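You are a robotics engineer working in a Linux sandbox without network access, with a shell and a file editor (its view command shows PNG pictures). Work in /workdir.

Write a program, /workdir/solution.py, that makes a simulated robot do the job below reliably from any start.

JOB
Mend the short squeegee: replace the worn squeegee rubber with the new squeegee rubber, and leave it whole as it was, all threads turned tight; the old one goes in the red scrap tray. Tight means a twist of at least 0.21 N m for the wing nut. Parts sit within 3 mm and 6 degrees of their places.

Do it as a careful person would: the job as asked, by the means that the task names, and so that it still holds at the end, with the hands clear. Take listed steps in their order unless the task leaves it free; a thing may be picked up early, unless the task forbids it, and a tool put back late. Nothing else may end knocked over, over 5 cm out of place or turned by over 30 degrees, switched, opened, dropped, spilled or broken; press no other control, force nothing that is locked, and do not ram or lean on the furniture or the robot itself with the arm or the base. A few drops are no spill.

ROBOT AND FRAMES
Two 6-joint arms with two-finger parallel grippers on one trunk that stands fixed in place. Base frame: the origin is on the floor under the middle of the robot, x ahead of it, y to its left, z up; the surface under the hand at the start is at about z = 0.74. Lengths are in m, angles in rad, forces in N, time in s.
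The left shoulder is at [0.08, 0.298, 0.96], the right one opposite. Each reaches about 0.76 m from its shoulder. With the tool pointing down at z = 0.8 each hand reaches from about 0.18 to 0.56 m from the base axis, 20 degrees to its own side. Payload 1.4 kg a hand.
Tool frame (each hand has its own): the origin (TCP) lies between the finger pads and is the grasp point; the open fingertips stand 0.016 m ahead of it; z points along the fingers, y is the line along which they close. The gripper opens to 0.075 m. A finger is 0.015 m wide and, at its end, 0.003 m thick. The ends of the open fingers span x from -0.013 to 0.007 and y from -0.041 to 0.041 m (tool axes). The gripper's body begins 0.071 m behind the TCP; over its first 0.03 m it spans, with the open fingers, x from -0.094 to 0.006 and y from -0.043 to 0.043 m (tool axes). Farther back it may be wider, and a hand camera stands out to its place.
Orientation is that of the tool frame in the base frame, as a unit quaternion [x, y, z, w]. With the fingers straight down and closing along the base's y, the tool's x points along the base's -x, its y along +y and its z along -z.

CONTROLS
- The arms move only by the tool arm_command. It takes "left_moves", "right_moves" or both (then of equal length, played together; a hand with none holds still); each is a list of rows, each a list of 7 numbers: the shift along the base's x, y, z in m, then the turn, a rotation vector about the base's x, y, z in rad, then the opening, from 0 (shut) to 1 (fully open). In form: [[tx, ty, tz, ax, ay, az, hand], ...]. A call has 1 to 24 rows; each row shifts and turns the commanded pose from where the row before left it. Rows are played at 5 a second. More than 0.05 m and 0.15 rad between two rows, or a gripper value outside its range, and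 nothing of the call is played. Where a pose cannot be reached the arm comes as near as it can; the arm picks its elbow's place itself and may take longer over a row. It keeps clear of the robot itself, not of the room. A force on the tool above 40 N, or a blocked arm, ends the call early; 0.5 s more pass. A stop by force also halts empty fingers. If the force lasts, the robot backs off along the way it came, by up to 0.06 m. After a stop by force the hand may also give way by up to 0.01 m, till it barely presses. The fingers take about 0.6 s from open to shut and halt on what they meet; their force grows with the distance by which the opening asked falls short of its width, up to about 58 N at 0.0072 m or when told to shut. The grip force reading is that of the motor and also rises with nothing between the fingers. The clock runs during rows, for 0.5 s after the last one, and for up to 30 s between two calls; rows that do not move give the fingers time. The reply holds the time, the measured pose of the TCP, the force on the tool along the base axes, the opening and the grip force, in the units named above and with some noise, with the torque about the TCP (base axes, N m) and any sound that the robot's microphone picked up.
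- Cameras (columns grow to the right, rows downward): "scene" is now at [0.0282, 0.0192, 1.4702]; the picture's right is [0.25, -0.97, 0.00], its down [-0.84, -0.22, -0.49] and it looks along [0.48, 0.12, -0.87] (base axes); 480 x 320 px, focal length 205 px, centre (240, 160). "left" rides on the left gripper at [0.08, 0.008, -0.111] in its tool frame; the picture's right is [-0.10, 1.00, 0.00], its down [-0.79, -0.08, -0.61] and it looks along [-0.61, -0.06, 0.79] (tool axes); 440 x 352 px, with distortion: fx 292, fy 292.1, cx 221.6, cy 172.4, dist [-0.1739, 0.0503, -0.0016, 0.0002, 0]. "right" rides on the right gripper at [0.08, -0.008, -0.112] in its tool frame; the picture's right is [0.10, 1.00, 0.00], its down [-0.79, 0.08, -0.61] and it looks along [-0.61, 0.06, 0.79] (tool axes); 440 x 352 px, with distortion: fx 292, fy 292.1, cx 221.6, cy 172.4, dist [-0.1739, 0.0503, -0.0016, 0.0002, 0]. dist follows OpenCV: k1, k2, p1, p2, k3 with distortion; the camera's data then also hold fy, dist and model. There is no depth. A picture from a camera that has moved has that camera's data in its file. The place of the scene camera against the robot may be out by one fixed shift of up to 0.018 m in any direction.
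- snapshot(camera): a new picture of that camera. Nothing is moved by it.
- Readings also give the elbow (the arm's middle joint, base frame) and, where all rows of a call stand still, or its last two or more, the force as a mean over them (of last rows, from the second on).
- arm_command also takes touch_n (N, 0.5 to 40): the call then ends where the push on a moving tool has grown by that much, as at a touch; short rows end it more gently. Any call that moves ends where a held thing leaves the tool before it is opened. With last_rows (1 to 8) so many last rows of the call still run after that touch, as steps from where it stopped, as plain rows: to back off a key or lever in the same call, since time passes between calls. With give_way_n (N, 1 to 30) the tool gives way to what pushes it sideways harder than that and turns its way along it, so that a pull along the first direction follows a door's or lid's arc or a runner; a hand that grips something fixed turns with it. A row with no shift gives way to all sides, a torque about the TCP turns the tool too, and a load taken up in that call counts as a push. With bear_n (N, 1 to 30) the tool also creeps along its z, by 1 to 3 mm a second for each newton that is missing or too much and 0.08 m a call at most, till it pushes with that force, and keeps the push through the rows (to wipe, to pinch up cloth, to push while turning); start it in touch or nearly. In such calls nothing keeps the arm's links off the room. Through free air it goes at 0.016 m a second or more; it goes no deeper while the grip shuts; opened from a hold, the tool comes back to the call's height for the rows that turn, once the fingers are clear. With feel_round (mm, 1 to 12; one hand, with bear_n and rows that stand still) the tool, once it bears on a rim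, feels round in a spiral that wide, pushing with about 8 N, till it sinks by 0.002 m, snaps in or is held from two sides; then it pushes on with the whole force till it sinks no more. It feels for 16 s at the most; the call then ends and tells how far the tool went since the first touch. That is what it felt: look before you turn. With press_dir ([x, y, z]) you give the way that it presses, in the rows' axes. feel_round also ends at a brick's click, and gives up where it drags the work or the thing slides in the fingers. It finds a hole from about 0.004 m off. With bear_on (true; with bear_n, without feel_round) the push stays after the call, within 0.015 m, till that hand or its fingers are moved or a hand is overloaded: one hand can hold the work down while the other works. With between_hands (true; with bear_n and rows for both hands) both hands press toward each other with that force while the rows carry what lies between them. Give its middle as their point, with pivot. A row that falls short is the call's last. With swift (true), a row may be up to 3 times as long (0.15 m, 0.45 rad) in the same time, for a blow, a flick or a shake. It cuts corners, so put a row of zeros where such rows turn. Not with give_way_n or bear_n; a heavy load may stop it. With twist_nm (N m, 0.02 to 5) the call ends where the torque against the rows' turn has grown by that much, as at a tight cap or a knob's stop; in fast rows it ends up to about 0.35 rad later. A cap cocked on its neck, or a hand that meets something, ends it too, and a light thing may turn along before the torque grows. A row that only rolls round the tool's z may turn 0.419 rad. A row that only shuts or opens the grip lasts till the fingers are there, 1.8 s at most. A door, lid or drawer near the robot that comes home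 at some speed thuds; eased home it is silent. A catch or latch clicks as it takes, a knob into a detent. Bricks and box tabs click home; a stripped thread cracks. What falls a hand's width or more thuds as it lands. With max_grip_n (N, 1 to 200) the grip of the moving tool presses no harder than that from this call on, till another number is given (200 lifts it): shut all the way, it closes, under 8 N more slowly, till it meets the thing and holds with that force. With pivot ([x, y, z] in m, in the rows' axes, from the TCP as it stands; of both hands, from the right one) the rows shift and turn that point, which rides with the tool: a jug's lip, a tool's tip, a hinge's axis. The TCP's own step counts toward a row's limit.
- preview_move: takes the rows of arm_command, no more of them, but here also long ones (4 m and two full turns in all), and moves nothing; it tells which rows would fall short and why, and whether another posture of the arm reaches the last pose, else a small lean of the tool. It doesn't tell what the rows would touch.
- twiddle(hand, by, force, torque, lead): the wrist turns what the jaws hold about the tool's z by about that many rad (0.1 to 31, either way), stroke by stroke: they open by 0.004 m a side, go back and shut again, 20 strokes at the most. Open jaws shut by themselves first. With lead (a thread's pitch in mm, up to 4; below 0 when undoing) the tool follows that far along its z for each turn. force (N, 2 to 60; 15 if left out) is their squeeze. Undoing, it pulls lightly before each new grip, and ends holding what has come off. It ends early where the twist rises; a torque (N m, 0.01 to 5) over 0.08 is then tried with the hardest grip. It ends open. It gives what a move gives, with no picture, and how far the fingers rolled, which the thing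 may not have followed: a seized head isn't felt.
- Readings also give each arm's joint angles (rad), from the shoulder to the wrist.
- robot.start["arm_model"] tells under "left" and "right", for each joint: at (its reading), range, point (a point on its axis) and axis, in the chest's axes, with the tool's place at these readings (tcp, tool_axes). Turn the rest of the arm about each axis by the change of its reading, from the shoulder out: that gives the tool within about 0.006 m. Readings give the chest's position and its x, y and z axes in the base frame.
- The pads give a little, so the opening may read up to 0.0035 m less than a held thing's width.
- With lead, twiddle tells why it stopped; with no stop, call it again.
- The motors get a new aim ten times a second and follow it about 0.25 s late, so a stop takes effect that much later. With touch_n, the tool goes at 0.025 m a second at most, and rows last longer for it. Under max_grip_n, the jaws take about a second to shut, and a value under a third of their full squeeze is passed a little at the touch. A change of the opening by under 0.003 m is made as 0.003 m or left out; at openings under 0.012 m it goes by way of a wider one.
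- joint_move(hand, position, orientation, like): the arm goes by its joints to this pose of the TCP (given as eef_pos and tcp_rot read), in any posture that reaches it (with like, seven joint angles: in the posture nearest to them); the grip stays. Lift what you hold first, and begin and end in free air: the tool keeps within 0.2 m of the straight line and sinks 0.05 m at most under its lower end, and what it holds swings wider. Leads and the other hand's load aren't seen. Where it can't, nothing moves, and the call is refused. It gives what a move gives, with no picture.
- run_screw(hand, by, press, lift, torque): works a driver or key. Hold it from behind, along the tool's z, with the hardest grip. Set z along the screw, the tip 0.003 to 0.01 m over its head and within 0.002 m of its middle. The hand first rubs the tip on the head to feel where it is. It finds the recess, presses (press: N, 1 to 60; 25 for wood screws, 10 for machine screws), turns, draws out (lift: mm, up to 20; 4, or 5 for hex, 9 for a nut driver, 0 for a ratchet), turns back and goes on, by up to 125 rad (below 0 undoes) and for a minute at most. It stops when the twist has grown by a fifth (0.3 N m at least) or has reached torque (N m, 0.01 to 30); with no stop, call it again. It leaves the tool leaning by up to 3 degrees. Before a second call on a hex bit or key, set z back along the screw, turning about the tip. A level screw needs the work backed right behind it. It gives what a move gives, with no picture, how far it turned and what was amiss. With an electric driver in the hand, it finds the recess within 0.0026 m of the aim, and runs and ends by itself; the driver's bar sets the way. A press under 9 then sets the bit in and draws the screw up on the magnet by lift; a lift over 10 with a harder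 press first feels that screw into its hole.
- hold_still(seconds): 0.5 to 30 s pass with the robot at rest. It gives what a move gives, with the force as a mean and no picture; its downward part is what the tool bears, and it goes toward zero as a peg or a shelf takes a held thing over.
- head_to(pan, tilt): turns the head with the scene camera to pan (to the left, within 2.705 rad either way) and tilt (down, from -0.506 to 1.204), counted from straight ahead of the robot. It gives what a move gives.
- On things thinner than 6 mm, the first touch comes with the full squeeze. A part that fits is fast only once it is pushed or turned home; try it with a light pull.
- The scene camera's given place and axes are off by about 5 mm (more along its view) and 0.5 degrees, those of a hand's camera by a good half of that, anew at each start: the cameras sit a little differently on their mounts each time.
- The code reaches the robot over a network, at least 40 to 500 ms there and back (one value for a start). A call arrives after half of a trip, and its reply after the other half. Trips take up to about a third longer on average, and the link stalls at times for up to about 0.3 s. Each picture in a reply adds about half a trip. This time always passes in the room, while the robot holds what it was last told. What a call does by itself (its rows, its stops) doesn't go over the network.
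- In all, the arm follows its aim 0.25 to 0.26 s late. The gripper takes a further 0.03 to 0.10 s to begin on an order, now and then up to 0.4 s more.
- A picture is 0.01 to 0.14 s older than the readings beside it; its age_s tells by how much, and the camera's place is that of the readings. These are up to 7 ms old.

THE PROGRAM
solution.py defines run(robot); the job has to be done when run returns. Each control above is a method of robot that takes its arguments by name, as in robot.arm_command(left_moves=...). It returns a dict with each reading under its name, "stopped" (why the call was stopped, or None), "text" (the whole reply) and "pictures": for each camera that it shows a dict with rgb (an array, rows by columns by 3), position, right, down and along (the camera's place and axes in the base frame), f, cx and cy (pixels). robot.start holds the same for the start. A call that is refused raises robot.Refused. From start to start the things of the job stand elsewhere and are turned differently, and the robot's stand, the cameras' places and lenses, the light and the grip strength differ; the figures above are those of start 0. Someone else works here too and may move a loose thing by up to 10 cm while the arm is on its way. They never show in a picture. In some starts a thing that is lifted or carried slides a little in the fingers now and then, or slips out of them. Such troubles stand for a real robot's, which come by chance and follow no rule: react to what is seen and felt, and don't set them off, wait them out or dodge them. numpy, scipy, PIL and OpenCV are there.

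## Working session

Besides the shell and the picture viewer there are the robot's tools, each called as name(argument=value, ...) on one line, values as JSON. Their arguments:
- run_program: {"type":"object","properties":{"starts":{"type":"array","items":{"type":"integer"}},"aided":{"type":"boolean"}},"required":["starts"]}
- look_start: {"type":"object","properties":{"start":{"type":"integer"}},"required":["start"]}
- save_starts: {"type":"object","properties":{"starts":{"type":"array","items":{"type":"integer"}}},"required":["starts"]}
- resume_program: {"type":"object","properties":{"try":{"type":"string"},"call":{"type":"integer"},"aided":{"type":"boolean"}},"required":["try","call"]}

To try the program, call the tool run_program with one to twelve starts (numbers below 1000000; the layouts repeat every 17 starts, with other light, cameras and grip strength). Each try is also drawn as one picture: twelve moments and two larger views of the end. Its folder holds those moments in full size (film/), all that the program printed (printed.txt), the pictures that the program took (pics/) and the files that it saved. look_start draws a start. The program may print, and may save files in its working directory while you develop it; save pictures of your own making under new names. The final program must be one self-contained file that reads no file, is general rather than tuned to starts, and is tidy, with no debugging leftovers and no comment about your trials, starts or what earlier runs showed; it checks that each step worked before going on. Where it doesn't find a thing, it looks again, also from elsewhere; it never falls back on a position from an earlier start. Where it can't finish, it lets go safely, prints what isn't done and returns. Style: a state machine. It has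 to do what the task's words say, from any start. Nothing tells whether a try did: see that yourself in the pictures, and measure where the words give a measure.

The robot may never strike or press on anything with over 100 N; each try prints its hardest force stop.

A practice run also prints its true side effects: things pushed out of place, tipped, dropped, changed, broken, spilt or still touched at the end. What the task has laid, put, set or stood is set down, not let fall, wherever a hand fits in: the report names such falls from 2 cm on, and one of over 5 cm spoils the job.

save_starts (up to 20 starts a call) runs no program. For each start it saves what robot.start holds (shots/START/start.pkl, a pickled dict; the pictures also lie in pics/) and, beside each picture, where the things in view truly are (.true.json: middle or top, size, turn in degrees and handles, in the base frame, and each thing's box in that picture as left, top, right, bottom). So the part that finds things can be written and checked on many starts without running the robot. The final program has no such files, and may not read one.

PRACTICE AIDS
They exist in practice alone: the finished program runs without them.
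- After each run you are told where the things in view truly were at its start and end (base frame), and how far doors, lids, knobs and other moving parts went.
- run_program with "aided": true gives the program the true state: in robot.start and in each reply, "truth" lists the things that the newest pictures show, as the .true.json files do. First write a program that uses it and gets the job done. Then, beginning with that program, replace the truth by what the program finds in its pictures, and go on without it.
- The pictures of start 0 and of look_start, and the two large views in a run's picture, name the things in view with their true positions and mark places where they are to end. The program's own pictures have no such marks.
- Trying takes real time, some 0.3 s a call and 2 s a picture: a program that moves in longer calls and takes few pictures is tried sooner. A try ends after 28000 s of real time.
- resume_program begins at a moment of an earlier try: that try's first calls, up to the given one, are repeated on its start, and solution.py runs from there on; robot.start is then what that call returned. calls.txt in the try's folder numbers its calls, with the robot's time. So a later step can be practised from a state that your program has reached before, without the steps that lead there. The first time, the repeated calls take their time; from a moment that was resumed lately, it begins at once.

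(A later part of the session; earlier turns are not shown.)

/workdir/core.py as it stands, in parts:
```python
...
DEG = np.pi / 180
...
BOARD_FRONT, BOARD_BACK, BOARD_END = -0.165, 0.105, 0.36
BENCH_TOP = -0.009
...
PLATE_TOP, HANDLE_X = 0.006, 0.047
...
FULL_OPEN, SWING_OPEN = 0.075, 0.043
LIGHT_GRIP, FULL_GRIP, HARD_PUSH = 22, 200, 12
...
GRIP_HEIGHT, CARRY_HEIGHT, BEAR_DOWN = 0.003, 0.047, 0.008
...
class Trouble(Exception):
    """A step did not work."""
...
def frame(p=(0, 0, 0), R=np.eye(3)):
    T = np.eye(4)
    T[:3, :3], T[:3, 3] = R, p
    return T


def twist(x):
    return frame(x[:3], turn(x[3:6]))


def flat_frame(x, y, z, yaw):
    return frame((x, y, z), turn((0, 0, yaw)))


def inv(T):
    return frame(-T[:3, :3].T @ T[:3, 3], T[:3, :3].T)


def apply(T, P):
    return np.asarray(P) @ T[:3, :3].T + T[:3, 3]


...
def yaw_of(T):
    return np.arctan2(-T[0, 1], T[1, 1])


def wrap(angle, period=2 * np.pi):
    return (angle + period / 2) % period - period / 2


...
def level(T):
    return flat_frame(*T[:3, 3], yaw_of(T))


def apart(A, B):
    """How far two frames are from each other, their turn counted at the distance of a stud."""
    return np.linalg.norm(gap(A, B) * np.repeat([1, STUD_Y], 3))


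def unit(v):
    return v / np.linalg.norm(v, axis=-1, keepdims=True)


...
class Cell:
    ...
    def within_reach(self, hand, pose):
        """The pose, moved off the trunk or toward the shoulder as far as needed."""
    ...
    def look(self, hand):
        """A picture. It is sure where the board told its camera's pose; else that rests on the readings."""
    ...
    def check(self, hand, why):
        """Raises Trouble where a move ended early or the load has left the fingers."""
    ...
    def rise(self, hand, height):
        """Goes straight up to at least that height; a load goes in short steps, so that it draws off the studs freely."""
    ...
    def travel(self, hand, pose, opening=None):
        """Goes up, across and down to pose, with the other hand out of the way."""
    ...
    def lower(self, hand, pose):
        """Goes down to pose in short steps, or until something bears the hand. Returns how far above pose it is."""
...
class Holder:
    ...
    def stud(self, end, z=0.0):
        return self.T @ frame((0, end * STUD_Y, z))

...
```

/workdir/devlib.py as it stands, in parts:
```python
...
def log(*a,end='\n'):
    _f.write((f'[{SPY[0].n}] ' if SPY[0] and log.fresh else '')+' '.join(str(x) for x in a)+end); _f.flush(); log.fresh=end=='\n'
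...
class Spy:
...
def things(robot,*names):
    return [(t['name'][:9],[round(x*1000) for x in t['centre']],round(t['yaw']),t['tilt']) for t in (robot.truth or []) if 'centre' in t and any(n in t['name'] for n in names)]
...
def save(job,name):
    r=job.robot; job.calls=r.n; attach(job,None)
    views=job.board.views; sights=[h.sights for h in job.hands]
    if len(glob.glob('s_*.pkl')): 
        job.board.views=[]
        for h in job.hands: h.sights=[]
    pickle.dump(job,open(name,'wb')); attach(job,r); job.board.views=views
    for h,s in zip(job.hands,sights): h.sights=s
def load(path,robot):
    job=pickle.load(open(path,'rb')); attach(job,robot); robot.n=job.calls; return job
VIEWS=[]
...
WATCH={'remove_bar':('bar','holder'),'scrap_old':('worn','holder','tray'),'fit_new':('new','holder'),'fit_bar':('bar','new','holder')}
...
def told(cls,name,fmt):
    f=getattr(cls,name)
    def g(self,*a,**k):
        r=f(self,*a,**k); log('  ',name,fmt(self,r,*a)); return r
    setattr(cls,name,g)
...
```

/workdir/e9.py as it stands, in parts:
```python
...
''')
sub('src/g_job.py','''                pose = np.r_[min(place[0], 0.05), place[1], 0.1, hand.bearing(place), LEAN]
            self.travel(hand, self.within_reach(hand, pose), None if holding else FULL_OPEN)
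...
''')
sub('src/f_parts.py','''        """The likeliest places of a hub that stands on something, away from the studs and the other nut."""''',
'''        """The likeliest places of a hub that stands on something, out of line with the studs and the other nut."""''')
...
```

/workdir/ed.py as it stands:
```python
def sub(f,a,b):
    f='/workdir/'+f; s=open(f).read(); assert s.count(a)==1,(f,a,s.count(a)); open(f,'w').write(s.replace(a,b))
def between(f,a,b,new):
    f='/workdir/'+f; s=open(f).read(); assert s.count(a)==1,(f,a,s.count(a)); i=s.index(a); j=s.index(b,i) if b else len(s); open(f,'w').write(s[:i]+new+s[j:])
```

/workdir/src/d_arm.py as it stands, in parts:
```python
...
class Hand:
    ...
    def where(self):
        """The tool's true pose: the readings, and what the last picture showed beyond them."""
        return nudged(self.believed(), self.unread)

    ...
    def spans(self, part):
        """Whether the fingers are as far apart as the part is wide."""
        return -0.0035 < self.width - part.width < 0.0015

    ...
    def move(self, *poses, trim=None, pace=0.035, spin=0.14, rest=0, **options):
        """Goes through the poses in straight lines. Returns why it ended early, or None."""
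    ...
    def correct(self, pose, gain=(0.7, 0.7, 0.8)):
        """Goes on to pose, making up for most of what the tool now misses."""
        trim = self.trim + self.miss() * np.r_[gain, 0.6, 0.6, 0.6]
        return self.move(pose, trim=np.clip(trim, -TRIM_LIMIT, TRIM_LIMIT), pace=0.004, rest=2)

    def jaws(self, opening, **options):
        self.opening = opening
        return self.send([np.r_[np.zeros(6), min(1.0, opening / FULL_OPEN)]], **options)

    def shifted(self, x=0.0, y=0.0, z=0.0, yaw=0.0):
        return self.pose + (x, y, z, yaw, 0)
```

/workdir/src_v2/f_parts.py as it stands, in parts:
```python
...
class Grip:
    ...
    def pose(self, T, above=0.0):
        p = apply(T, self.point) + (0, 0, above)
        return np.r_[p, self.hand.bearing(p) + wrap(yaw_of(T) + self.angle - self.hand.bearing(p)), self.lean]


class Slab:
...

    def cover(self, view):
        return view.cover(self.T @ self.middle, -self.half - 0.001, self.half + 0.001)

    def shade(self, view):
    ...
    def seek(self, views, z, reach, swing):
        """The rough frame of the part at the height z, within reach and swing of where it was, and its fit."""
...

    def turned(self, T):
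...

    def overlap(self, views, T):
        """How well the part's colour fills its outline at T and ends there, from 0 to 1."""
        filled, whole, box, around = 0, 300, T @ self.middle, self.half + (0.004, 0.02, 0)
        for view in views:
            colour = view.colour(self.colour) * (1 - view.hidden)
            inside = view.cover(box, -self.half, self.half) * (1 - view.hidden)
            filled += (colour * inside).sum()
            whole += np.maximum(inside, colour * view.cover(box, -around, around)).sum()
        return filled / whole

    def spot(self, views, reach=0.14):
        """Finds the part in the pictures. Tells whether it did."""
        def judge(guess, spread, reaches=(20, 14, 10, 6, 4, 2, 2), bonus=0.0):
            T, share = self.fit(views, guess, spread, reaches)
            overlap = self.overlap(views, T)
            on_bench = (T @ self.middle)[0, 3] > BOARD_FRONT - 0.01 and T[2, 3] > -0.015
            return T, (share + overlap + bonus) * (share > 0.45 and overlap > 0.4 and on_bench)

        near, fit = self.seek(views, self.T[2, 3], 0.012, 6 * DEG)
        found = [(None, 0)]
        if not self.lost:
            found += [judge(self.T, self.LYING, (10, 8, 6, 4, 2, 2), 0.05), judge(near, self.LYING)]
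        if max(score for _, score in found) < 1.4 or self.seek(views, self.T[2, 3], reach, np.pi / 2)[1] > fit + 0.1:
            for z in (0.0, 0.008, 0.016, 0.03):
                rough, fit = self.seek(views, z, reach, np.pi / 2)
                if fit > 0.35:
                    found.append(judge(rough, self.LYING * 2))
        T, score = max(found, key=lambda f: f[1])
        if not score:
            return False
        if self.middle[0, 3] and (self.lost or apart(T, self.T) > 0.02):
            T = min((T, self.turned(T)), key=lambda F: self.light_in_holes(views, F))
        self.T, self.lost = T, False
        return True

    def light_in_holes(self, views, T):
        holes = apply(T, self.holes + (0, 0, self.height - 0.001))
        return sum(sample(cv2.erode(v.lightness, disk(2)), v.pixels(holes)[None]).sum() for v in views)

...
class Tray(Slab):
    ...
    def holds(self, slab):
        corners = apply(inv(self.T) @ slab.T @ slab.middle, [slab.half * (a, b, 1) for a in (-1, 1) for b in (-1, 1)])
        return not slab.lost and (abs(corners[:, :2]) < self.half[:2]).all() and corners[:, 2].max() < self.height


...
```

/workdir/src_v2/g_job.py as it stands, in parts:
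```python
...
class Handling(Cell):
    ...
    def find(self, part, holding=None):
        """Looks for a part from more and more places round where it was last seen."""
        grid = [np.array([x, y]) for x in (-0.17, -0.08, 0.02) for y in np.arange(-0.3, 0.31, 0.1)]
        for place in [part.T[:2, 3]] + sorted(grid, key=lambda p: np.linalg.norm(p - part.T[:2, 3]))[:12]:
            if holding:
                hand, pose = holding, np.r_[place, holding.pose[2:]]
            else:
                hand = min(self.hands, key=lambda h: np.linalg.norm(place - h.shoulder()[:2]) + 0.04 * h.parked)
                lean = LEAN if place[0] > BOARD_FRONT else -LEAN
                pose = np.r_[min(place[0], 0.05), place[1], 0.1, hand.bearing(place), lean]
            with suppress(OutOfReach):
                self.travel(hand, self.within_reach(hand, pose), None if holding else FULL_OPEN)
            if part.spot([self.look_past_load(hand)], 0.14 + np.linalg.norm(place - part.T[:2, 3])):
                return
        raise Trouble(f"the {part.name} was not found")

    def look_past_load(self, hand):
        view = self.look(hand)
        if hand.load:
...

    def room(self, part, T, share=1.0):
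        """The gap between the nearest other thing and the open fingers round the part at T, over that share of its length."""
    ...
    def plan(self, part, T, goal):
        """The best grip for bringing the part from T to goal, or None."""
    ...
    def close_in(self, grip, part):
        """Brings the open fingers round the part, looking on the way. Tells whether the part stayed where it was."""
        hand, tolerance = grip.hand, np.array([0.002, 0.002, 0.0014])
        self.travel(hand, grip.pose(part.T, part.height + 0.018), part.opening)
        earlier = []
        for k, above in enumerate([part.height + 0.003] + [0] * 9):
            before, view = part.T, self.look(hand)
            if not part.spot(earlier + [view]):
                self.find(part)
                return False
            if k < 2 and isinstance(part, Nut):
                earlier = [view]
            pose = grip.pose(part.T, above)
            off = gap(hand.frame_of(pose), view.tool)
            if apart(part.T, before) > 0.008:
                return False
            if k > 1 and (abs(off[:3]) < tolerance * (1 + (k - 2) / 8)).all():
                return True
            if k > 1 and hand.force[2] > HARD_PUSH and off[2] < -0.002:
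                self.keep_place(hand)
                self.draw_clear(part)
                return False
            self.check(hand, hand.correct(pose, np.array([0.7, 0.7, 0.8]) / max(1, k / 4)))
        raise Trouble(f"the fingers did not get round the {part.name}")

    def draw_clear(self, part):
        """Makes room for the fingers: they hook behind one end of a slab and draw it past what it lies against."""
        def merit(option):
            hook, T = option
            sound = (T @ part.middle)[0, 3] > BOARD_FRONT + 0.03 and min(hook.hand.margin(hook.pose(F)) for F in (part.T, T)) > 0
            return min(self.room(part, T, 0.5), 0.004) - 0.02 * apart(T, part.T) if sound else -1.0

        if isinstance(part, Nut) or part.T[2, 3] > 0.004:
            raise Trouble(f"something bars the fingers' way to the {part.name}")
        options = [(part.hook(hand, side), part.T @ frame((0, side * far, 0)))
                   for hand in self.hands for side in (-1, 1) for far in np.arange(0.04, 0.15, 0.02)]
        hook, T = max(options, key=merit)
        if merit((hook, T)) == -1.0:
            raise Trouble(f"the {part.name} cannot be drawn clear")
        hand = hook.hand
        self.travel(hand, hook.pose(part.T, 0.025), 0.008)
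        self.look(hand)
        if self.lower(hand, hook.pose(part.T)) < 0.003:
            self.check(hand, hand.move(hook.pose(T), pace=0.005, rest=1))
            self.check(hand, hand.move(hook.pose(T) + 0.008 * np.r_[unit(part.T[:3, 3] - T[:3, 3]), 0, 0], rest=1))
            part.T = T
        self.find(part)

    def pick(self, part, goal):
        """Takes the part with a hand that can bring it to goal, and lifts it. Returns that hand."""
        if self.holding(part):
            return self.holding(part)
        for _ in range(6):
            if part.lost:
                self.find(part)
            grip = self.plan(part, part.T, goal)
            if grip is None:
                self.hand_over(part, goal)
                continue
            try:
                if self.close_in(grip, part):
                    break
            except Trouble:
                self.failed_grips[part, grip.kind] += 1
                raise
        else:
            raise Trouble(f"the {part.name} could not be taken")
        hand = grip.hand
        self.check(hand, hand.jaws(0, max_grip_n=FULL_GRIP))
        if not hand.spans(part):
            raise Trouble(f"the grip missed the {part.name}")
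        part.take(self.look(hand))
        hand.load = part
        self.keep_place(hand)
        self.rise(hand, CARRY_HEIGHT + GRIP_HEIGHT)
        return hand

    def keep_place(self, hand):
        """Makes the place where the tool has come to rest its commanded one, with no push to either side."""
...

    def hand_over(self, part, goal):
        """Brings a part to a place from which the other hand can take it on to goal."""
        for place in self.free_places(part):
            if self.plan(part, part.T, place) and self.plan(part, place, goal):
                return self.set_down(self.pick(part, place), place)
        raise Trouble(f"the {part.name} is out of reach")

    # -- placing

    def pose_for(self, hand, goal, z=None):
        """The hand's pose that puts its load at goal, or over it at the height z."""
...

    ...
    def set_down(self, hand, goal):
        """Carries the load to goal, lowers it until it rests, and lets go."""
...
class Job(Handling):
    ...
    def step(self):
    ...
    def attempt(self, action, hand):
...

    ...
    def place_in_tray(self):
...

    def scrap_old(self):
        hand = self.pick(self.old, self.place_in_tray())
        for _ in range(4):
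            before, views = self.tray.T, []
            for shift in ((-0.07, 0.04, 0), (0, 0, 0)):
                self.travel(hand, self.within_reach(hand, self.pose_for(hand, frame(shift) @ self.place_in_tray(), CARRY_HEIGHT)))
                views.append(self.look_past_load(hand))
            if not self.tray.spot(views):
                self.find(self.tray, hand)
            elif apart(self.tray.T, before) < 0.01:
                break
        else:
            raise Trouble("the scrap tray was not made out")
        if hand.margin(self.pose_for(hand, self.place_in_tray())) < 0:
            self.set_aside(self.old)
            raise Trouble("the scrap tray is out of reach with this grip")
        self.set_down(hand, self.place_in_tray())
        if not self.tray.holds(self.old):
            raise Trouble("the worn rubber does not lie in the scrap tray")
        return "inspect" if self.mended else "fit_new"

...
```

```bash
cd /workdir && cat > e11.py <<'E'
from ed import *
F='src/f_parts.py'; G='src/g_job.py'
sub(F,'''    def cover(self, view):
        return view.cover(self.T @ self.middle, -self.half - 0.001, self.half + 0.001)
''','''    def roll(self):
        """The angle by which it leans about its length."""
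        return np.arctan2(self.T[2, 0], self.T[2, 2])

    def corners(self, T):
        return apply(T @ self.middle, np.stack(np.meshgrid(*[(-1, 1)] * 3), -1).reshape(-1, 3) * self.half)

    def cover(self, view):
        return view.cover(self.T @ self.middle, -self.half - 0.001, self.half + 0.001)
''')
sub(F,'''    def overlap(self, views, T):''','''    def rolled(self, T, angle):
        return T @ self.middle @ twist((0, 0, 0, 0, -angle, 0)) @ inv(self.middle)

    def overlap(self, views, T):''')
between(F,'''    def spot(self, views, reach=0.14):
        """Finds the part in the pictures. Tells whether it did."""''','''    def light_in_holes''','''    def judge(self, views, guess, spread, reaches=(20, 14, 10, 6, 4, 2, 2)):
        """The frame that fits best near a guess, and its score; that is 0 where the part cannot be."""
        T, share = self.fit(views, guess, spread, reaches)
        overlap = self.overlap(views, T)
        on_bench = (T @ self.middle)[0, 3] > BOARD_FRONT - 0.01 and self.corners(T)[:, 2].min() > BENCH_TOP - 0.006
        return T, (share + overlap) * (share > 0.45 and overlap > 0.4 and on_bench)

    def spot(self, views, reach=0.14):
        """Finds the part in the pictures. Tells whether it did.

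        One picture tells its distance poorly, so it counts as unmoved unless another place fits clearly better."""
        near, fit = self.seek(views, self.T[2, 3], 0.012, 6 * DEG)
        T, score = self.judge(views, self.T, self.LYING, (10, 8, 6, 4, 2, 2))
        unmoved = score and not self.lost and apart(T, self.T) < 0.006
        found = [(T, score + 0.2 * unmoved), self.judge(views, near, self.LYING)]
        if self.lost or max(s for _, s in found) < 1.5 or self.seek(views, self.T[2, 3], reach, np.pi / 2)[1] > fit + 0.1:
            for z in (0.0, 0.008, 0.016, 0.03):
                rough, fit = self.seek(views, z, reach, np.pi / 2)
                if fit > 0.35:
                    found.append(self.judge(views, rough, self.LYING * 2))
        if self.lost:
            rough, _ = self.seek(views, self.half[0] - self.half[2], reach, np.pi / 2)
            found += [self.judge(views, self.rolled(rough, angle * DEG), self.LYING * 2) for angle in (-45, 45, 90)]
        T, score = max(found, key=lambda f: f[1])
        if not score:
            return False
        T = T if T[2, 2] > 0 else self.rolled(T, np.pi)
        if self.middle[0, 3] and (self.lost or apart(T, self.T) > 0.02):
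            T = min((T, self.turned(T)), key=lambda F: self.light_in_holes(views, F))
        self.T, self.lost = T, False
        return True

''')
sub(F,'''        corners = apply(inv(self.T) @ slab.T @ slab.middle, [slab.half * (a, b, 1) for a in (-1, 1) for b in (-1, 1)])
''','''        corners = slab.corners(inv(self.T) @ slab.T)
''')
sub(G,'''        """Looks for a part from more and more places round where it was last seen."""''','''        """Looks for a part from more and more places round where it was last seen. Returns the picture that shows it."""''')
sub(G,'''            if part.spot([self.look_past_load(hand)], 0.14 + np.linalg.norm(place - part.T[:2, 3])):
                return
        raise Trouble(f"the {part.name} was not found")
''','''            view = self.look_past_load(hand)
            if part.spot([view], 0.14 + np.linalg.norm(place - part.T[:2, 3])):
                return view
        raise Trouble(f"the {part.name} was not found")

    def find_again(self, part):
        """Finds a lost part. A slab is looked at along its length as well, which tells its height and how it leans."""
        view = self.find(part)
        grip = self.plan(part, part.T, part.T) if isinstance(part, Slab) else None
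        if grip:
            self.travel(grip.hand, self.within_reach(grip.hand, grip.pose(part.T, 0.075 - part.T[2, 3])), FULL_OPEN)
            part.lost = True
            part.spot([view, self.look(grip.hand)], 0.04)
            part.lost = False
''')
sub(G,'''            if not part.spot(earlier + [view]):
                self.find(part)
                return False
            if k < 2''','''            if not part.spot(earlier + [view]) or apart(part.T, before) > 0.008:
                part.T, part.lost = before, True
                return False
            if k < 2''')
sub(G,'''            if apart(part.T, before) > 0.008:
                return False
            if k > 1 and (abs''','''            if k > 1 and (abs''')
sub(G,'''                self.keep_place(hand)
                self.draw_clear(part)
                return False
''','''                self.keep_place(hand)
                (self.push_flat if self.leans(part, 4 * DEG) else self.draw_clear)(part)
                return False
''')
sub(G,'''    def draw_clear(self, part):''','''    def leans(self, part, angle):
        """Whether a loose slab leans on something, or stands on its edge."""
        return isinstance(part, Slab) and abs(part.roll()) > angle and np.linalg.norm(part.T[:2, 3]) > 0.005

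    def push_flat(self, part):
        """Pushes a slab from behind its upper edge, so that it slides off what it leans on or tips to its freer side."""
        grip = self.plan(part, part.T, part.T)
        if grip is None:
            raise Trouble(f"the {part.name} is out of reach")
        hand, flat, side = grip.hand, level(part.T @ part.middle), np.sign(part.roll())
        cos, sin = np.cos(part.roll()), abs(np.sin(part.roll()))
        if cos * part.width < sin * part.height:
            side = max((-1, 1), key=lambda s: self.room(part, flat @ frame((-s * part.width / 2, 0, 0)) @ inv(part.middle)))
        edge, top = part.half[::2] @ (cos, sin), part.half[::2] @ (sin, cos)
        behind, beyond = (np.r_[apply(flat, (side * x, 0, top - 0.75 * part.height)), grip.pose(part.T)[3:]]
                          for x in (edge + 0.009, edge - 0.025))
        part.lost = True
        self.travel(hand, behind + (0, 0, 0.02, 0, 0), 0.002)
        self.look(hand)
        self.check(hand, hand.correct(behind + (0, 0, 0.012, 0, 0)))
        beyond[2] += max(0.0, self.lower(hand, behind))
        self.check(hand, hand.move(beyond, pace=0.003, rest=1))

    def draw_clear(self, part):''')
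sub(G,'''            part.T = T
        self.find(part)
''','''            part.T = T
        part.lost = True
''')
sub(G,'''        for _ in range(6):
            if part.lost:
                self.find(part)
            grip = self.plan(part, part.T, goal)
            if grip is None:
                self.hand_over(part, goal)
                continue
            try:
                if self.close_in(grip, part):
                    break
            except Trouble:
                self.failed_grips[part, grip.kind] += 1
                raise
        else:
            raise Trouble(f"the {part.name} could not be taken")
        hand = grip.hand
        self.check(hand, hand.jaws(0, max_grip_n=FULL_GRIP))
        if not hand.spans(part):
            raise Trouble(f"the grip missed the {part.name}")
        part.take(self.look(hand))
        hand.load = part
        self.keep_place(hand)
        self.rise(hand, CARRY_HEIGHT + GRIP_HEIGHT)
        return hand
''','''        for k in range(7):
            if part.lost:
                self.find_again(part)
            grip = self.plan(part, part.T, goal)
            if k < 4 and self.leans(part, 10 * DEG):
                self.push_flat(part)
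            elif grip is None:
                self.hand_over(part, goal)
            elif self.take(grip, part):
                self.rise(grip.hand, CARRY_HEIGHT + GRIP_HEIGHT)
                return grip.hand
        raise Trouble(f"the {part.name} could not be taken")

    def take(self, grip, part):
        """Grips the part, unless it has moved meanwhile. Tells whether it did."""
        hand = grip.hand
        try:
            if not self.close_in(grip, part):
                return False
            self.check(hand, hand.jaws(0, max_grip_n=FULL_GRIP))
            if not hand.spans(part):
                raise Trouble(f"the grip missed the {part.name}")
        except Trouble:
            self.failed_grips[part, grip.kind] += 1
            part.lost = True
            raise
        part.take(self.look(hand))
        hand.load = part
        self.keep_place(hand)
        return True
''')
sub(G,'''                return self.set_down(self.pick(part, place), place)
        raise Trouble(f"the {part.name} is out of reach")
''','''                return self.set_down(self.pick(part, place), place)
        part.lost = True
        raise Trouble(f"the {part.name} is out of reach")
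''')
sub(G,'''        for _ in range(4):
            before, views = self.tray.T, []
            for shift in ((-0.07, 0.04, 0), (0, 0, 0)):
''','''        for k in range(5):
            before, views = self.tray.T, []
            for shift in ((-0.07, 0.04, 0) if k else (0, 0.08, 0), (0, 0, 0)):
''')
E
python e11.py && ./build.sh && for d in 047_start37 047_start17 047_start40 047_start35; do echo $d; grep STATE runs/$d/dev.txt | cut -c1-40 | tr '\n' ';'; echo; done
```

```text
047_start37
[0] === STATE survey_bench 1 clock 0 pic;[35] === STATE unscrew_nut 1 clock 63.2 ;[151] === STATE remove_nut 1 clock 341.6;[178] === STATE unscrew_nut -1 clock 386;[292] === STATE remove_nut -1 clock 631.;[315] === STATE remove_bar -1 clock 670.;[341] === STATE scrap_old -1 clock 714.3;[375] === STATE fit_new -1 clock 771.9 p;[432] === STATE fit_bar -1 clock 865.9 p;[477] === STATE fit_nut -1 clock 935.5 p;[520] === STATE tighten_nut -1 clock 100;[658] === STATE fit_nut 1 clock 1299.4 p;[697] === STATE tighten_nut 1 clock 1364;[824] === STATE try_nuts 1 clock 1646.5 ;[892] === STATE inspect 1 clock 1758.1 p;
047_start17
[0] === STATE survey_bench 1 clock 0 pic;[35] === STATE unscrew_nut 1 clock 53.7 ;[151] === STATE remove_nut 1 clock 304.3;[174] === STATE unscrew_nut -1 clock 337;[297] === STATE remove_nut -1 clock 575.;[322] === STATE remove_bar -1 clock 611.;[348] === STATE scrap_old -1 clock 649.3;[380] === STATE fit_new -1 clock 695.0 p;[440] === STATE fit_bar -1 clock 775.6 p;[485] === STATE fit_nut -1 clock 833.2 p;[524] === STATE tighten_nut -1 clock 888;[663] === STATE fit_nut 1 clock 1154.1 p;[701] === STATE tighten_nut 1 clock 1205;[834] === STATE try_nuts 1 clock 1462.5 ;[900] === STATE inspect 1 clock 1551.3 p;
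047_start40
[0] === STATE survey_bench 1 clock 0 pic;[34] === STATE unscrew_nut 1 clock 46.4 ;[149] === STATE remove_nut 1 clock 276.8;[172] === STATE unscrew_nut -1 clock 306;[289] === STATE remove_nut -1 clock 516.;[318] === STATE remove_bar -1 clock 549.;[346] === STATE scrap_old -1 clock 583.9;[380] === STATE fit_new -1 clock 630.6 p;[430] === STATE fit_bar -1 clock 691.8 p;[491] === STATE fit_nut -1 clock 756.2 p;[530] === STATE tighten_nut -1 clock 802;[667] === STATE fit_nut 1 clock 1042.7 p;[710] === STATE tighten_nut 1 clock 1094;[845] === STATE try_nuts 1 clock 1336.4 ;[882] === STATE try_nuts 1 clock 1373.4 ;[912] === STATE try_nuts 1 clock 1403.2 ;[944] === STATE try_nuts 1 clock 1435.8 ;[976] === STATE try_nuts 1 clock 1468.2 ;[1014] === STATE try_nuts 1 clock 1507.7;[1039] === STATE try_nuts 1 clock 1537.3;[1064] === STATE try_nuts 1 clock 1566.9;
047_start35
[0] === STATE survey_bench 1 clock 0 pic;[36] === STATE unscrew_nut 1 clock 57.4 ;[165] === STATE remove_nut 1 clock 327.2;[189] === STATE unscrew_nut -1 clock 367;[306] === STATE remove_nut -1 clock 613.;[331] === STATE remove_bar -1 clock 653.;[356] === STATE scrap_old -1 clock 691.1;[392] === STATE fit_new -1 clock 749.1 p;[454] === STATE fit_bar -1 clock 841.6 p;[501] === STATE fit_nut -1 clock 907.4 p;[539] === STATE tighten_nut -1 clock 965;[678] === STATE fit_nut 1 clock 1247.6 p;[735] === STATE tighten_nut 1 clock 1332;[869] === STATE try_nuts 1 clock 1609.9 ;[936] === STATE inspect 1 clock 1706.9 p;
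```

```bash
cd /workdir && cat > e12.py <<'E'
from ed import *
G='src/g_job.py'
sub(G,'''            if not part.spot(earlier + [view]) or apart(part.T, before) > 0.008:
                part.T, part.lost = before, True
                return False
''','''            part.lost = not part.spot(earlier + [view])
            if isinstance(part, Slab) and apart(part.T, before) > 0.008:
                part.T, part.lost = before, True
            if part.lost or apart(part.T, before) > 0.008:
                return False
''')
sub(G,'''        return isinstance(part, Slab) and abs(part.roll()) > angle and np.linalg.norm(part.T[:2, 3]) > 0.005
''','''        return (isinstance(part, Slab) and abs(part.roll()) > angle
                and np.linalg.norm((part.T @ part.middle - part.middle)[:2, 3]) > 0.005)
''')
sub(G,'''(-0.07, 0.04, 0) if k else (0, 0.08, 0), (0, 0, 0)):''','''(-0.07, 0.04, 0) if k else -0.08 * unit(before[:3, 3]), (0, 0, 0)):''')
E
python e12.py && ./build.sh && cat >> devlib.py <<'E'
told(Handling,'push_flat',lambda s,r,p:'')
told(Handling,'draw_clear',lambda s,r,p:'')
def drops(robot,path,name,spots,after=None):
    """Dev only: lets a slab fall at given places and tries to take it again."""
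    robot=Spy(robot); res=[]
    try:
        job=load(path,robot); part=getattr(job,name); key={'old':'worn','new':'new','bar':'bar'}[name]
        WATCH[job.state]=(key,'tray')
        goal=job.place_in_tray() if name=='old' else job.holder.stud(0,PLATE_TOP)
        for spot in list(spots)+[None]:
            n0=robot.n
            for t in range(8):
                try: hand=job.pick(part,goal); break
                except job.setbacks as e:
                    log('failed:',e)
                    for h in job.hands: job.attempt(job.free_hand,h)
            else:
                res.append('FAIL'); break
            job.look(hand); log('### HELD after',t,'failures',robot.n-n0,'calls; roll in hand %.1f'%(np.arctan2(*(hand.where()@part.held)[2,[0,2]])/DEG),things(robot,key)); res.append((t,robot.n-n0))
            if spot is None: break
            x,y,yaw=spot
            T=flat_frame(x,y,0,yaw*DEG)@frame((-part.middle[0,3],0,0))
            if abs(wrap(yaw_of(part.T)))>np.pi/2: T=part.turned(T)
            try: job.travel(hand,job.pose_for(hand,T,CARRY_HEIGHT))
            except Trouble as e: log('failed:',e); continue
            hand.jaws(hand.width+0.014); hand.load=None; part.T=T; part.lost=True
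            job.attempt(job.free_hand,hand); job.look(hand); log('### DROPPED at',spot,things(robot,key))
        if after and res[-1]!='FAIL':
            save(job,f's_{robot.n}.pkl'); s=job.state
            while job.state==s and job.tries[job.state,job.nut.end]<job.TRIES: job.step()
            res.append(job.state)
        save(job,f's_{robot.n}.pkl'); print(res)
    except Exception: log(traceback.format_exc()); print('EXC',res)
    pickle.dump(VIEWS,open('views.pkl','wb'))
E
cat > solution.py <<'E'
import sys; sys.path.insert(0,'/workdir')
from devlib import *
def run(robot): drops(robot,'/workdir/runs/047_start37/s_341.pkl','old',[(-0.032,-0.12,0),(-0.036,-0.2,0),(-0.02,-0.24,0),(0.0,-0.1,0),(-0.02,-0.02,0),(-0.01,-0.18,5)],True)
E
```

```text
(no output)
```

resume_program(try="047_start37", call=341, aided=true)

```text
start 37: the program ran to its end; ended at 1980 s after 669 calls; force stops 5, the hardest at 52 N; side effects: none; picture: runs/056_start37/film.png
truly, at the start (base frame, m): new squeegee rubber middle [0.469, 0.245, 0.761], turned -90.0 degrees; clamp bar middle [0.455, 0.01, 0.768], turned -90.0 degrees; wing nut middle [0.455, 0.055, 0.781], turned -90.0 degrees; wing nut middle [0.455, -0.035, 0.781], turned -90.0 degrees; worn squeegee rubber middle [0.443, 0.01, 0.759], turned -90.0 degrees; red scrap tray top [0.475, -0.23, 0.753], turned -90.0 degrees; red scrap tray middle [0.475, -0.23, 0.761], turned -90.0 degrees; squeegee work board middle [0.425, 0.01, 0.748], turned -90.0 degrees; squeegee holder middle [0.479, 0.01, 0.767], turned -90.0 degrees
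truly, at the end (base frame, m): new squeegee rubber middle [0.47, 0.245, 0.761], turned -90.0 degrees; clamp bar middle [0.373, 0.01, 0.753], turned -92.0 degrees; wing nut middle [0.325, 0.07, 0.758], turned 135.0 degrees; wing nut middle [0.326, -0.051, 0.758], turned -145.0 degrees; worn squeegee rubber middle [0.398, -0.228, 0.757], turned -78.0 degrees; red scrap tray top [0.377, -0.222, 0.753], turned -78.0 degrees; red scrap tray middle [0.377, -0.222, 0.761], turned -78.0 degrees; squeegee work board middle [0.426, 0.01, 0.748], turned -90.0 degrees; squeegee holder middle [0.479, 0.01, 0.767], turned -90.0 degrees; printed yellow t-shirt middle [0.491, 0.62, 0.775], its own corners (two of the hem, then the upper outer ends) [[0.571, 0.616, 0.742], [0.496, 0.598, 0.741], [0.474, 0.719, 0.741], [0.552, 0.547, 0.743]], the middle of its top edge [0.399, 0.673, 0.742], 17% lying open; squeegee leaflet middle [0.732, 0.023, 0.873], turned -84.0 degrees
[(0, 17), (1, 78), (6, 394), 'FAIL']
```

```bash
cd /workdir && grep -v "look " runs/056_start37/dev.txt | cut -c1-190 | head -120
```

```text
[345]    spot ('worn rubber', True, [-1.9, 0.9, 4.8, 0.1, 0.6, 0.3])
[347]    spot ('worn rubber', True, [-1.8, 0.8, 4.6, 0.3, -1.0, 0.2])
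[349]    spot ('worn rubber', True, [-2.0, 0.7, 4.2, 0.4, -0.9, 0.1])
[358] ### HELD after 0 failures 17 calls; roll in hand -0.4 [('worn sque', [444, 10, 800], -90, 1)]
[362] ### DROPPED at (-0.032, -0.12, 0) [('worn sque', [415, -113, 767], -91, 38)]
[365]    spot ('worn rubber', True, [-28.4, -125.3, 19.9, 2.3, -37.2, 0.2])
[367]    spot ('worn rubber', True, [-28.5, -123.5, 19.8, -0.3, -38.3, -0.1])
[376]    push_flat 
[379]    spot ('worn rubber', True, [-41.5, -124.2, -0.2, -0.2, 2.2, -2.6])
[381]    spot ('worn rubber', True, [-41.2, -123.9, -1.0, -0.1, 1.8, -2.7])
[384]    spot ('worn rubber', True, [-40.9, -123.3, -0.7, -0.4, 0.8, -2.9])
[386]    spot ('worn rubber', True, [-41.0, -123.3, -0.7, -0.3, 0.8, -2.8])
[387] STOP stopped in row 4 (right hand): the force on the tool passed its limit at 52 N (the readings are from after the stop); the commanded pose is now the measured one clock: 796.4 left_
[388] failed: the right arm was stopped: stopped in row 4 (right hand): the force on the tool passed its limit at 52 N (the readings are from after the stop); the commanded pose is now the m
[392]    spot ('worn rubber', True, [-41.4, -124.2, -0.4, -0.2, 2.2, -2.8])
[394]    spot ('worn rubber', True, [-41.2, -124.2, -0.9, 0.1, 2.4, -2.7])
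[397]    spot ('worn rubber', True, [-41.0, -123.7, -0.6, -0.3, 0.7, -2.7])
[399]    spot ('worn rubber', True, [-41.0, -123.7, -0.5, -0.3, 0.3, -2.7])
[401]    spot ('worn rubber', True, [-41.3, -123.5, -0.6, -0.2, 0.5, -2.6])
[418]    draw_clear 
[421]    spot ('worn rubber', True, [-57.8, -238.9, -1.0, 0.7, 0.7, -7.8])
[423]    spot ('worn rubber', True, [-58.0, -238.7, -0.4, -0.5, 0.9, -8.4])
[426]    spot ('worn rubber', True, [-57.7, -238.1, -1.1, -0.2, -0.3, -8.3])
[428]    spot ('worn rubber', True, [-58.0, -238.0, -1.0, -0.2, -0.0, -8.1])
[430]    spot ('worn rubber', True, [-58.0, -238.3, -0.7, -0.2, 0.2, -8.2])
[440] ### HELD after 1 failures 78 calls; roll in hand -0.1 [('worn sque', [385, -226, 798], -97, 0)]
[443] ### DROPPED at (-0.036, -0.2, 0) [('worn sque', [414, -193, 765], -91, 34)]
[446]    spot ('worn rubber', True, [-29.6, -203.6, 19.5, -2.8, -29.1, -1.6])
[448]    spot ('worn rubber', True, [-29.3, -204.4, 19.3, -0.6, -35.6, -0.8])
[457]    push_flat 
[460]    spot ('worn rubber', True, [-48.3, -201.1, 22.4, -4.4, -33.0, 0.2])
[462]    spot ('worn rubber', True, [-46.5, -202.0, 19.2, -0.1, -35.8, 1.0])
[471]    push_flat 
[474]    spot ('worn rubber', True, [-64.4, -200.6, 20.2, -0.8, -32.9, 3.6])
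[476]    spot ('worn rubber', True, [-63.8, -201.2, 19.4, 1.3, -36.5, 4.0])
[485]    push_flat 
[488]    spot ('worn rubber', True, [-78.7, -201.5, 20.4, 2.1, -36.1, 6.4])
[490]    spot ('worn rubber', True, [-78.4, -201.6, 20.0, 2.6, -36.5, 6.4])
[499]    push_flat 
[502]    spot ('worn rubber', True, [-94.5, -203.9, 19.3, 6.0, -37.1, 9.7])
[504]    spot ('worn rubber', True, [-94.8, -202.8, 19.7, 3.4, -35.5, 9.2])
[507]    spot ('worn rubber', True, [-94.7, -202.9, 19.8, 3.3, -36.2, 9.4])
[509]    spot ('worn rubber', True, [-94.9, -203.0, 19.3, 3.2, -36.2, 9.6])
[511]    spot ('worn rubber', True, [-94.8, -202.9, 19.7, 3.3, -35.9, 9.4])
[512] STOP stopped in row 1 (right hand): the force on the tool passed its limit at 40 N (the readings are from after the stop); the commanded pose is now the measured one clock: 1025.9 left
[513] failed: the right arm was stopped: stopped in row 1 (right hand): the force on the tool passed its limit at 40 N (the readings are from after the stop); the commanded pose is now the m
[519]    spot ('worn rubber', True, [-94.0, -201.9, 23.1, 4.2, -44.2, 10.6])
[521]    spot ('worn rubber', True, [-93.8, -202.0, 22.7, 4.6, -44.8, 10.7])
[530]    push_flat 
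[533]    spot ('worn rubber', True, [-93.9, -201.8, 23.4, 4.0, -43.7, 10.6])
[535]    spot ('worn rubber', True, [-93.6, -201.7, 22.3, 4.5, -43.8, 10.8])
[544]    push_flat 
[547]    spot ('worn rubber', True, [-93.8, -202.0, 23.0, 4.6, -43.1, 10.5])
[549]    spot ('worn rubber', True, [-93.7, -201.8, 22.5, 4.3, -43.2, 10.7])
[558]    push_flat 
[561]    spot ('worn rubber', True, [-94.8, -202.8, 21.0, 5.8, -41.1, 10.9])
[563]    spot ('worn rubber', True, [-95.0, -202.0, 20.8, 4.1, -40.2, 10.8])
[572]    push_flat 
[575]    spot ('worn rubber', True, [-105.4, -204.3, 21.3, 7.8, -42.4, 13.7])
[577]    spot ('worn rubber', True, [-106.9, -204.2, 24.2, 4.1, -42.1, 13.6])
[580]    spot ('worn rubber', True, [-106.8, -205.6, 22.4, 5.1, -42.1, 13.1])
[582]    spot ('worn rubber', True, [-107.7, -204.2, 21.7, 5.2, -42.4, 13.8])
[584]    spot ('worn rubber', True, [-108.0, -203.1, 21.3, 5.6, -42.4, 13.7])
[585] failed: the grip missed the worn rubber
[592]    spot ('worn rubber', True, [-120.3, -209.8, 26.5, 5.9, -48.6, 12.7])
[594]    spot ('worn rubber', True, [-127.1, -208.0, 11.1, -10.4, 89.2, 11.0])
[603]    push_flat 
[606]    spot ('worn rubber', True, [-139.7, -211.2, -0.4, 0.0, 0.0, 13.6])
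[608]    spot ('worn rubber', True, [-161.9, -216.8, 1.2, -4.2, 0.2, -166.3])
[611]    spot ('worn rubber', True, [-165.0, -215.4, -1.9, 0.6, -0.2, -166.6])
[613]    spot ('worn rubber', True, [-164.4, -215.4, -0.5, 0.4, -0.9, -166.4])
[615]    spot ('worn rubber', True, [-164.6, -215.8, -1.6, 0.4, -0.8, -166.4])
[630]    draw_clear 
[633]    spot ('worn rubber', True, [-149.6, -267.2, -0.0, -0.5, -0.1, -170.3])
[635]    spot ('worn rubber', True, [-149.9, -267.0, 0.4, -0.4, -1.1, -170.5])
[638]    spot ('worn rubber', True, [-153.7, -265.3, -2.0, 0.6, -0.2, -170.4])
[640]    spot ('worn rubber', True, [-153.1, -266.7, -0.2, 0.0, -1.0, -170.2])
[642]    spot ('worn rubber', True, [-152.9, -267.3, -1.4, -0.2, -0.9, -170.5])
[657]    draw_clear 
[660]    spot ('worn rubber', True, [-143.5, -280.3, -1.0, 3.8, -1.3, -171.2])
[662]    spot ('worn rubber', True, [-145.7, -283.5, 4.7, 1.7, -0.3, -171.0])
[665]    spot ('worn rubber', True, [-147.8, -281.0, -1.1, 0.0, -0.5, -171.1])
[667]    spot ('worn rubber', True, [-147.0, -281.0, -0.2, 0.6, -0.8, -170.9])
[669]    spot ('worn rubber', True, [-147.5, -281.5, -1.2, 0.7, -0.7, -171.1])
[684]    draw_clear 
[687]    spot ('worn rubber', True, [-140.0, -294.4, -0.9, -0.7, 1.2, -171.3])
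[689]    spot ('worn rubber', True, [-141.1, -293.8, 0.9, -5.6, -1.2, -171.8])
[692]    spot ('worn rubber', True, [-140.9, -294.0, -1.5, -0.4, 0.4, -172.1])
[694]    spot ('worn rubber', True, [-140.4, -295.5, 0.5, 1.3, -0.8, -171.8])
[696]    spot ('worn rubber', True, [-131.2, -308.4, 15.8, 2.5, -10.6, -168.7])
[699]    spot ('worn rubber', True, [-139.8, -293.3, -0.7, 1.1, -4.5, -172.5])
[701]    spot ('worn rubber', True, [-140.4, -294.3, 0.4, 1.3, -1.3, -171.7])
[704]    spot ('worn rubber', True, [-140.6, -295.0, -0.9, 2.2, -0.1, -171.8])
[706]    spot ('worn rubber', True, [-142.6, -295.3, 0.3, 0.2, -1.0, -171.6])
[708]    spot ('worn rubber', True, [-140.2, -294.8, -0.6, 1.5, -0.2, -171.6])
[723]    draw_clear 
[726]    spot ('worn rubber', True, [-141.5, -281.5, 0.4, -1.9, 2.9, -169.1])
[728]    spot ('worn rubber', True, [-143.3, -281.5, 4.2, -7.9, -1.8, -170.1])
[731]    spot ('worn rubber', True, [-143.1, -282.6, 1.5, -1.1, -2.4, -169.8])
[733]    spot ('worn rubber', True, [-143.6, -281.1, 0.2, 0.3, -0.9, -170.3])
[735]    spot ('worn rubber', True, [-143.3, -281.8, 0.8, 0.4, -2.1, -169.8])
[750]    draw_clear 
[750] failed: the worn rubber could not be taken
[752] STOP stopped in row 1 (right hand): the force on the tool passed its limit at 47 N (the readings are from after the stop); the commanded pose is now the measured one clock: 1476.6 left
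[753] the right hand: the right arm was stopped: stopped in row 1 (right hand): the force on the tool passed its limit at 47 N (the readings are from after the stop); the commanded pose is n
[756]    spot ('worn rubber', True, [-139.9, -280.9, -0.8, -1.7, 2.9, -169.0])
[758]    spot ('worn rubber', True, [-142.8, -282.8, 4.8, -10.7, -1.0, -169.7])
[761]    spot ('worn rubber', True, [-140.6, -281.2, 2.0, 0.6, -2.4, -169.7])
[763]    spot ('worn rubber', True, [-145.8, -281.5, -2.9, -1.0, -2.3, -169.5])
[764] STOP stopped in row 3 (right hand): the force on the tool passed its limit at 47 N (the readings are from after the stop); the commanded pose is now the measured one clock: 1500.0 left
[765] failed: the right arm was stopped: stopped in row 3 (right hand): the force on the tool passed its limit at 47 N (the readings are from after the stop); the commanded pose is now the m
[769]    spot ('worn rubber', True, [-140.1, -280.2, -1.2, 0.4, -0.6, -170.0])
[771]    spot ('worn rubber', True, [-143.5, -282.4, 5.2, -9.0, -1.8, -169.9])
[774]    spot ('worn rubber', True, [-141.9, -281.5, 0.3, -1.1, 0.5, -169.8])
[775] STOP stopped in row 7 (right hand): the force on the tool passed its limit at 41 N (the readings are from after the stop); the commanded pose is now the measured one clock: 1524.5 left
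[776] failed: the right arm was stopped: stopped in row 7 (right hand): the force on the tool passed its limit at 41 N (the readings are from after the stop); the commanded pose is now the m
[780]    spot ('worn rubber', True, [-140.7, -281.5, 1.0, -0.8, 0.8, -169.4])
[782]    spot ('worn rubber', True, [-141.0, -280.7, 1.1, 1.1, -1.5, -170.1])
[785]    spot ('worn rubber', True, [-140.2, -280.3, 0.8, 1.9, -1.4, -169.8])
[787]    spot ('worn rubber', True, [-138.7, -297.9, 13.1, -0.8, -10.0, -168.4])
```

```bash
cd /workdir && cat > solution.py <<'E'
import sys; sys.path.insert(0,'/workdir')
from devlib import *
def run(robot):
    robot=Spy(robot)
    try:
        job=load('/workdir/runs/047_start37/s_341.pkl',robot); WATCH[job.state]=('worn','bar','tray')
        T=frame((-0.085+0.0115,-0.22,0))
        job.set_down(job.pick(job.old,T),T)
        for part,moves in ((job.old,[(0.004,0,(-0.02,0)),(0.008,0,(0.02,0)),(0.004,10,(0,0.02))]),(job.bar,[(0.004,0,(-0.015,0)),(0.008,0,(0.015,0))])):
            for press,lean,d in moves:
                hand=job.hands[1]; job.find_again(part)
                top=apply(part.T@part.middle,(0,0,part.half[2]))
                pose=np.r_[top,yaw_of(part.T),lean*DEG]
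                job.travel(hand,pose+(0,0,0.015,0,0),0.06); job.look(hand)
                hand.correct(pose+(0,0,0.006,0,0)); log('lowered',job.lower(hand,pose-(0,0,0.002,0,0)))
                job.keep_place(hand); hand.move(hand.shifted(z=-press),rest=2); job.look(hand)
                hand.move(hand.shifted(*d),pace=0.003,rest=2); job.look(hand)
                job.keep_place(hand); hand.move(hand.shifted(z=0.01),rest=1); job.look(hand); log('### moved',press,lean,d)
    except Exception: log(traceback.format_exc()); print('EXC')
E
```

```text
(no output)
```

resume_program(try="047_start37", call=341, aided=true)

```text
start 37: the program ran to its end; ended at 916 s after 119 calls; force stops 0; side effects: none; picture: runs/057_start37/film.png
truly, at the start (base frame, m): new squeegee rubber middle [0.469, 0.245, 0.761], turned -90.0 degrees; clamp bar middle [0.455, 0.01, 0.768], turned -90.0 degrees; wing nut middle [0.455, 0.055, 0.781], turned -90.0 degrees; wing nut middle [0.455, -0.035, 0.781], turned -90.0 degrees; worn squeegee rubber middle [0.443, 0.01, 0.759], turned -90.0 degrees; red scrap tray top [0.475, -0.23, 0.753], turned -90.0 degrees; red scrap tray middle [0.475, -0.23, 0.761], turned -90.0 degrees; squeegee work board middle [0.425, 0.01, 0.748], turned -90.0 degrees; squeegee holder middle [0.479, 0.01, 0.767], turned -90.0 degrees
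truly, at the end (base frame, m): new squeegee rubber middle [0.469, 0.245, 0.761], turned -90.0 degrees; clamp bar middle [0.375, 0.01, 0.753], turned -89.0 degrees; wing nut middle [0.324, 0.07, 0.758], turned 135.0 degrees; wing nut middle [0.326, -0.05, 0.758], turned -145.0 degrees; worn squeegee rubber middle [0.37, -0.212, 0.753], turned -90.0 degrees; squeegee work board middle [0.425, 0.01, 0.748], turned -90.0 degrees; squeegee holder middle [0.479, 0.01, 0.767], turned -90.0 degrees; red scrap tray middle [0.475, -0.23, 0.761], turned -90.0 degrees; squeegee leaflet middle [0.732, 0.023, 0.873], turned -84.0 degrees; printed yellow t-shirt middle [0.491, 0.62, 0.775], its own corners (two of the hem, then the upper outer ends) [[0.571, 0.616, 0.742], [0.496, 0.598, 0.741], [0.474, 0.719, 0.741], [0.552, 0.547, 0.743]], the middle of its top edge [0.399, 0.673, 0.742], 17% lying open
```

```bash
cd /workdir && grep -A4 "lowered" runs/057_start37/dev.txt | sed 's/miss \[[^]]*\]//' | cut -c1-230
```

```text
[382] lowered 0.0033573046919786204
[384]    look r  [ -85.1  -223.58   11.1 ]  F [ 4.39  1.95 11.36] w 0.0598 [('clamp bar', [376, 10, 753], -89, 0), ('worn sque', [370, -212, 753], -90, 0), ('red scrap', [475, -230, 761], -90, 0)]
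[386]    look r  [ -85.49 -223.54   11.23]  F [ 5.22  0.86 16.12] w 0.0598 [('clamp bar', [376, 10, 753], -89, 0), ('worn sque', [370, -212, 753], -90, 0), ('red scrap', [475, -230, 761], -90, 0)]
[388]    look r  [ -89.69 -225.72   19.76]  F [-5.1 -0.6  1.3] w 0.0602 [('clamp bar', [376, 10, 753], -89, 0), ('worn sque', [370, -212, 753], -90, 0), ('red scrap', [475, -230, 761], -90, 0)]
[388] ### moved 0.004 0 (-0.02, 0)
--
[400] lowered 0.002878722375826516
[402]    look r  [ -84.81 -223.72   11.  ]  F [ 2.87  3.89 20.63] w 0.0598 [('clamp bar', [376, 10, 753], -89, 0), ('worn sque', [370, -212, 753], -90, 0), ('red scrap', [475, -230, 761], -90, 0)]
[404]    look r  [ -84.66 -223.76   11.05]  F [-4.95  1.33 16.57] w 0.0598 [('clamp bar', [376, 10, 753], -89, 0), ('worn sque', [370, -212, 753], -90, 0), ('red scrap', [475, -230, 761], -90, 0)]
[406]    look r  [ -89.12 -227.71   16.47]  F [ 4.6  0.7 -2.6] w 0.0602 [('clamp bar', [376, 10, 753], -89, 0), ('worn sque', [370, -212, 753], -90, 0), ('red scrap', [475, -230, 761], -90, 0)]
[406] ### moved 0.008 0 (0.02, 0)
--
[418] lowered 0.0035640718610218947
[420]    look r  [ -86.69 -223.44   11.8 ]  F [ 1.28  2.24 15.97] w 0.0598 [('clamp bar', [376, 10, 753], -89, 0), ('worn sque', [370, -212, 753], -90, 0), ('red scrap', [475, -230, 761], -90, 0)]
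[422]    look r  [ -86.58 -222.73   13.48]  F [-2.42 -8.78 22.16] w 0.0592 [('clamp bar', [376, 10, 753], -89, 0), ('worn sque', [370, -212, 753], -90, 0), ('red scrap', [475, -230, 761], -90, 0)]
[424]    look r  [ -86.51 -222.62   19.54]  F [ 4.   1.4 -2.5] w 0.0602 [('clamp bar', [376, 10, 753], -89, 0), ('worn sque', [370, -212, 753], -90, 0), ('red scrap', [475, -230, 761], -90, 0)]
[424] ### moved 0.004 10 (0, 0.02)
--
[436] lowered 0.003434869763958295
[438]    look r  [-81.01  -1.7   10.41]  F [ 4.43  3.92 10.15] w 0.0598 [('clamp bar', [376, 10, 753], -89, 0), ('worn sque', [370, -212, 753], -90, 0), ('red scrap', [475, -230, 761], -90, 0)]
[440]    look r  [-81.15  -1.66  10.77]  F [ 6.82  1.86 13.45] w 0.0598 [('clamp bar', [376, 10, 753], -89, 0), ('worn sque', [370, -212, 753], -90, 0), ('red scrap', [475, -230, 761], -90, 0)]
[442]    look r  [-83.85  -1.23  20.73]  F [-4.  -2.6  1.1] w 0.0602 [('clamp bar', [375, 10, 753], -89, 0), ('worn sque', [370, -212, 753], -90, 0), ('red scrap', [475, -230, 761], -90, 0)]
[442] ### moved 0.004 0 (-0.015, 0)
--
[454] lowered 0.0036071669816020134
[456]    look r  [-80.22  -1.66  10.33]  F [ 4.09  3.43 15.07] w 0.0598 [('clamp bar', [375, 10, 753], -89, 0), ('worn sque', [370, -212, 753], -90, 0), ('red scrap', [475, -230, 761], -90, 0)]
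[458]    look r  [-79.69  -1.55  10.15]  F [-6.79 -2.06 10.74] w 0.0598 [('clamp bar', [375, 10, 753], -89, 0), ('worn sque', [370, -212, 753], -90, 0), ('red scrap', [475, -230, 761], -90, 0)]
[460]    look r  [-82.72  -8.7   13.87]  F [ 6.9  4.8 -1.6] w 0.0602 [('clamp bar', [375, 10, 753], -89, 0), ('worn sque', [370, -212, 753], -90, 0), ('red scrap', [475, -230, 761], -90, 0)]
[460] ### moved 0.008 0 (0.015, 0)
```

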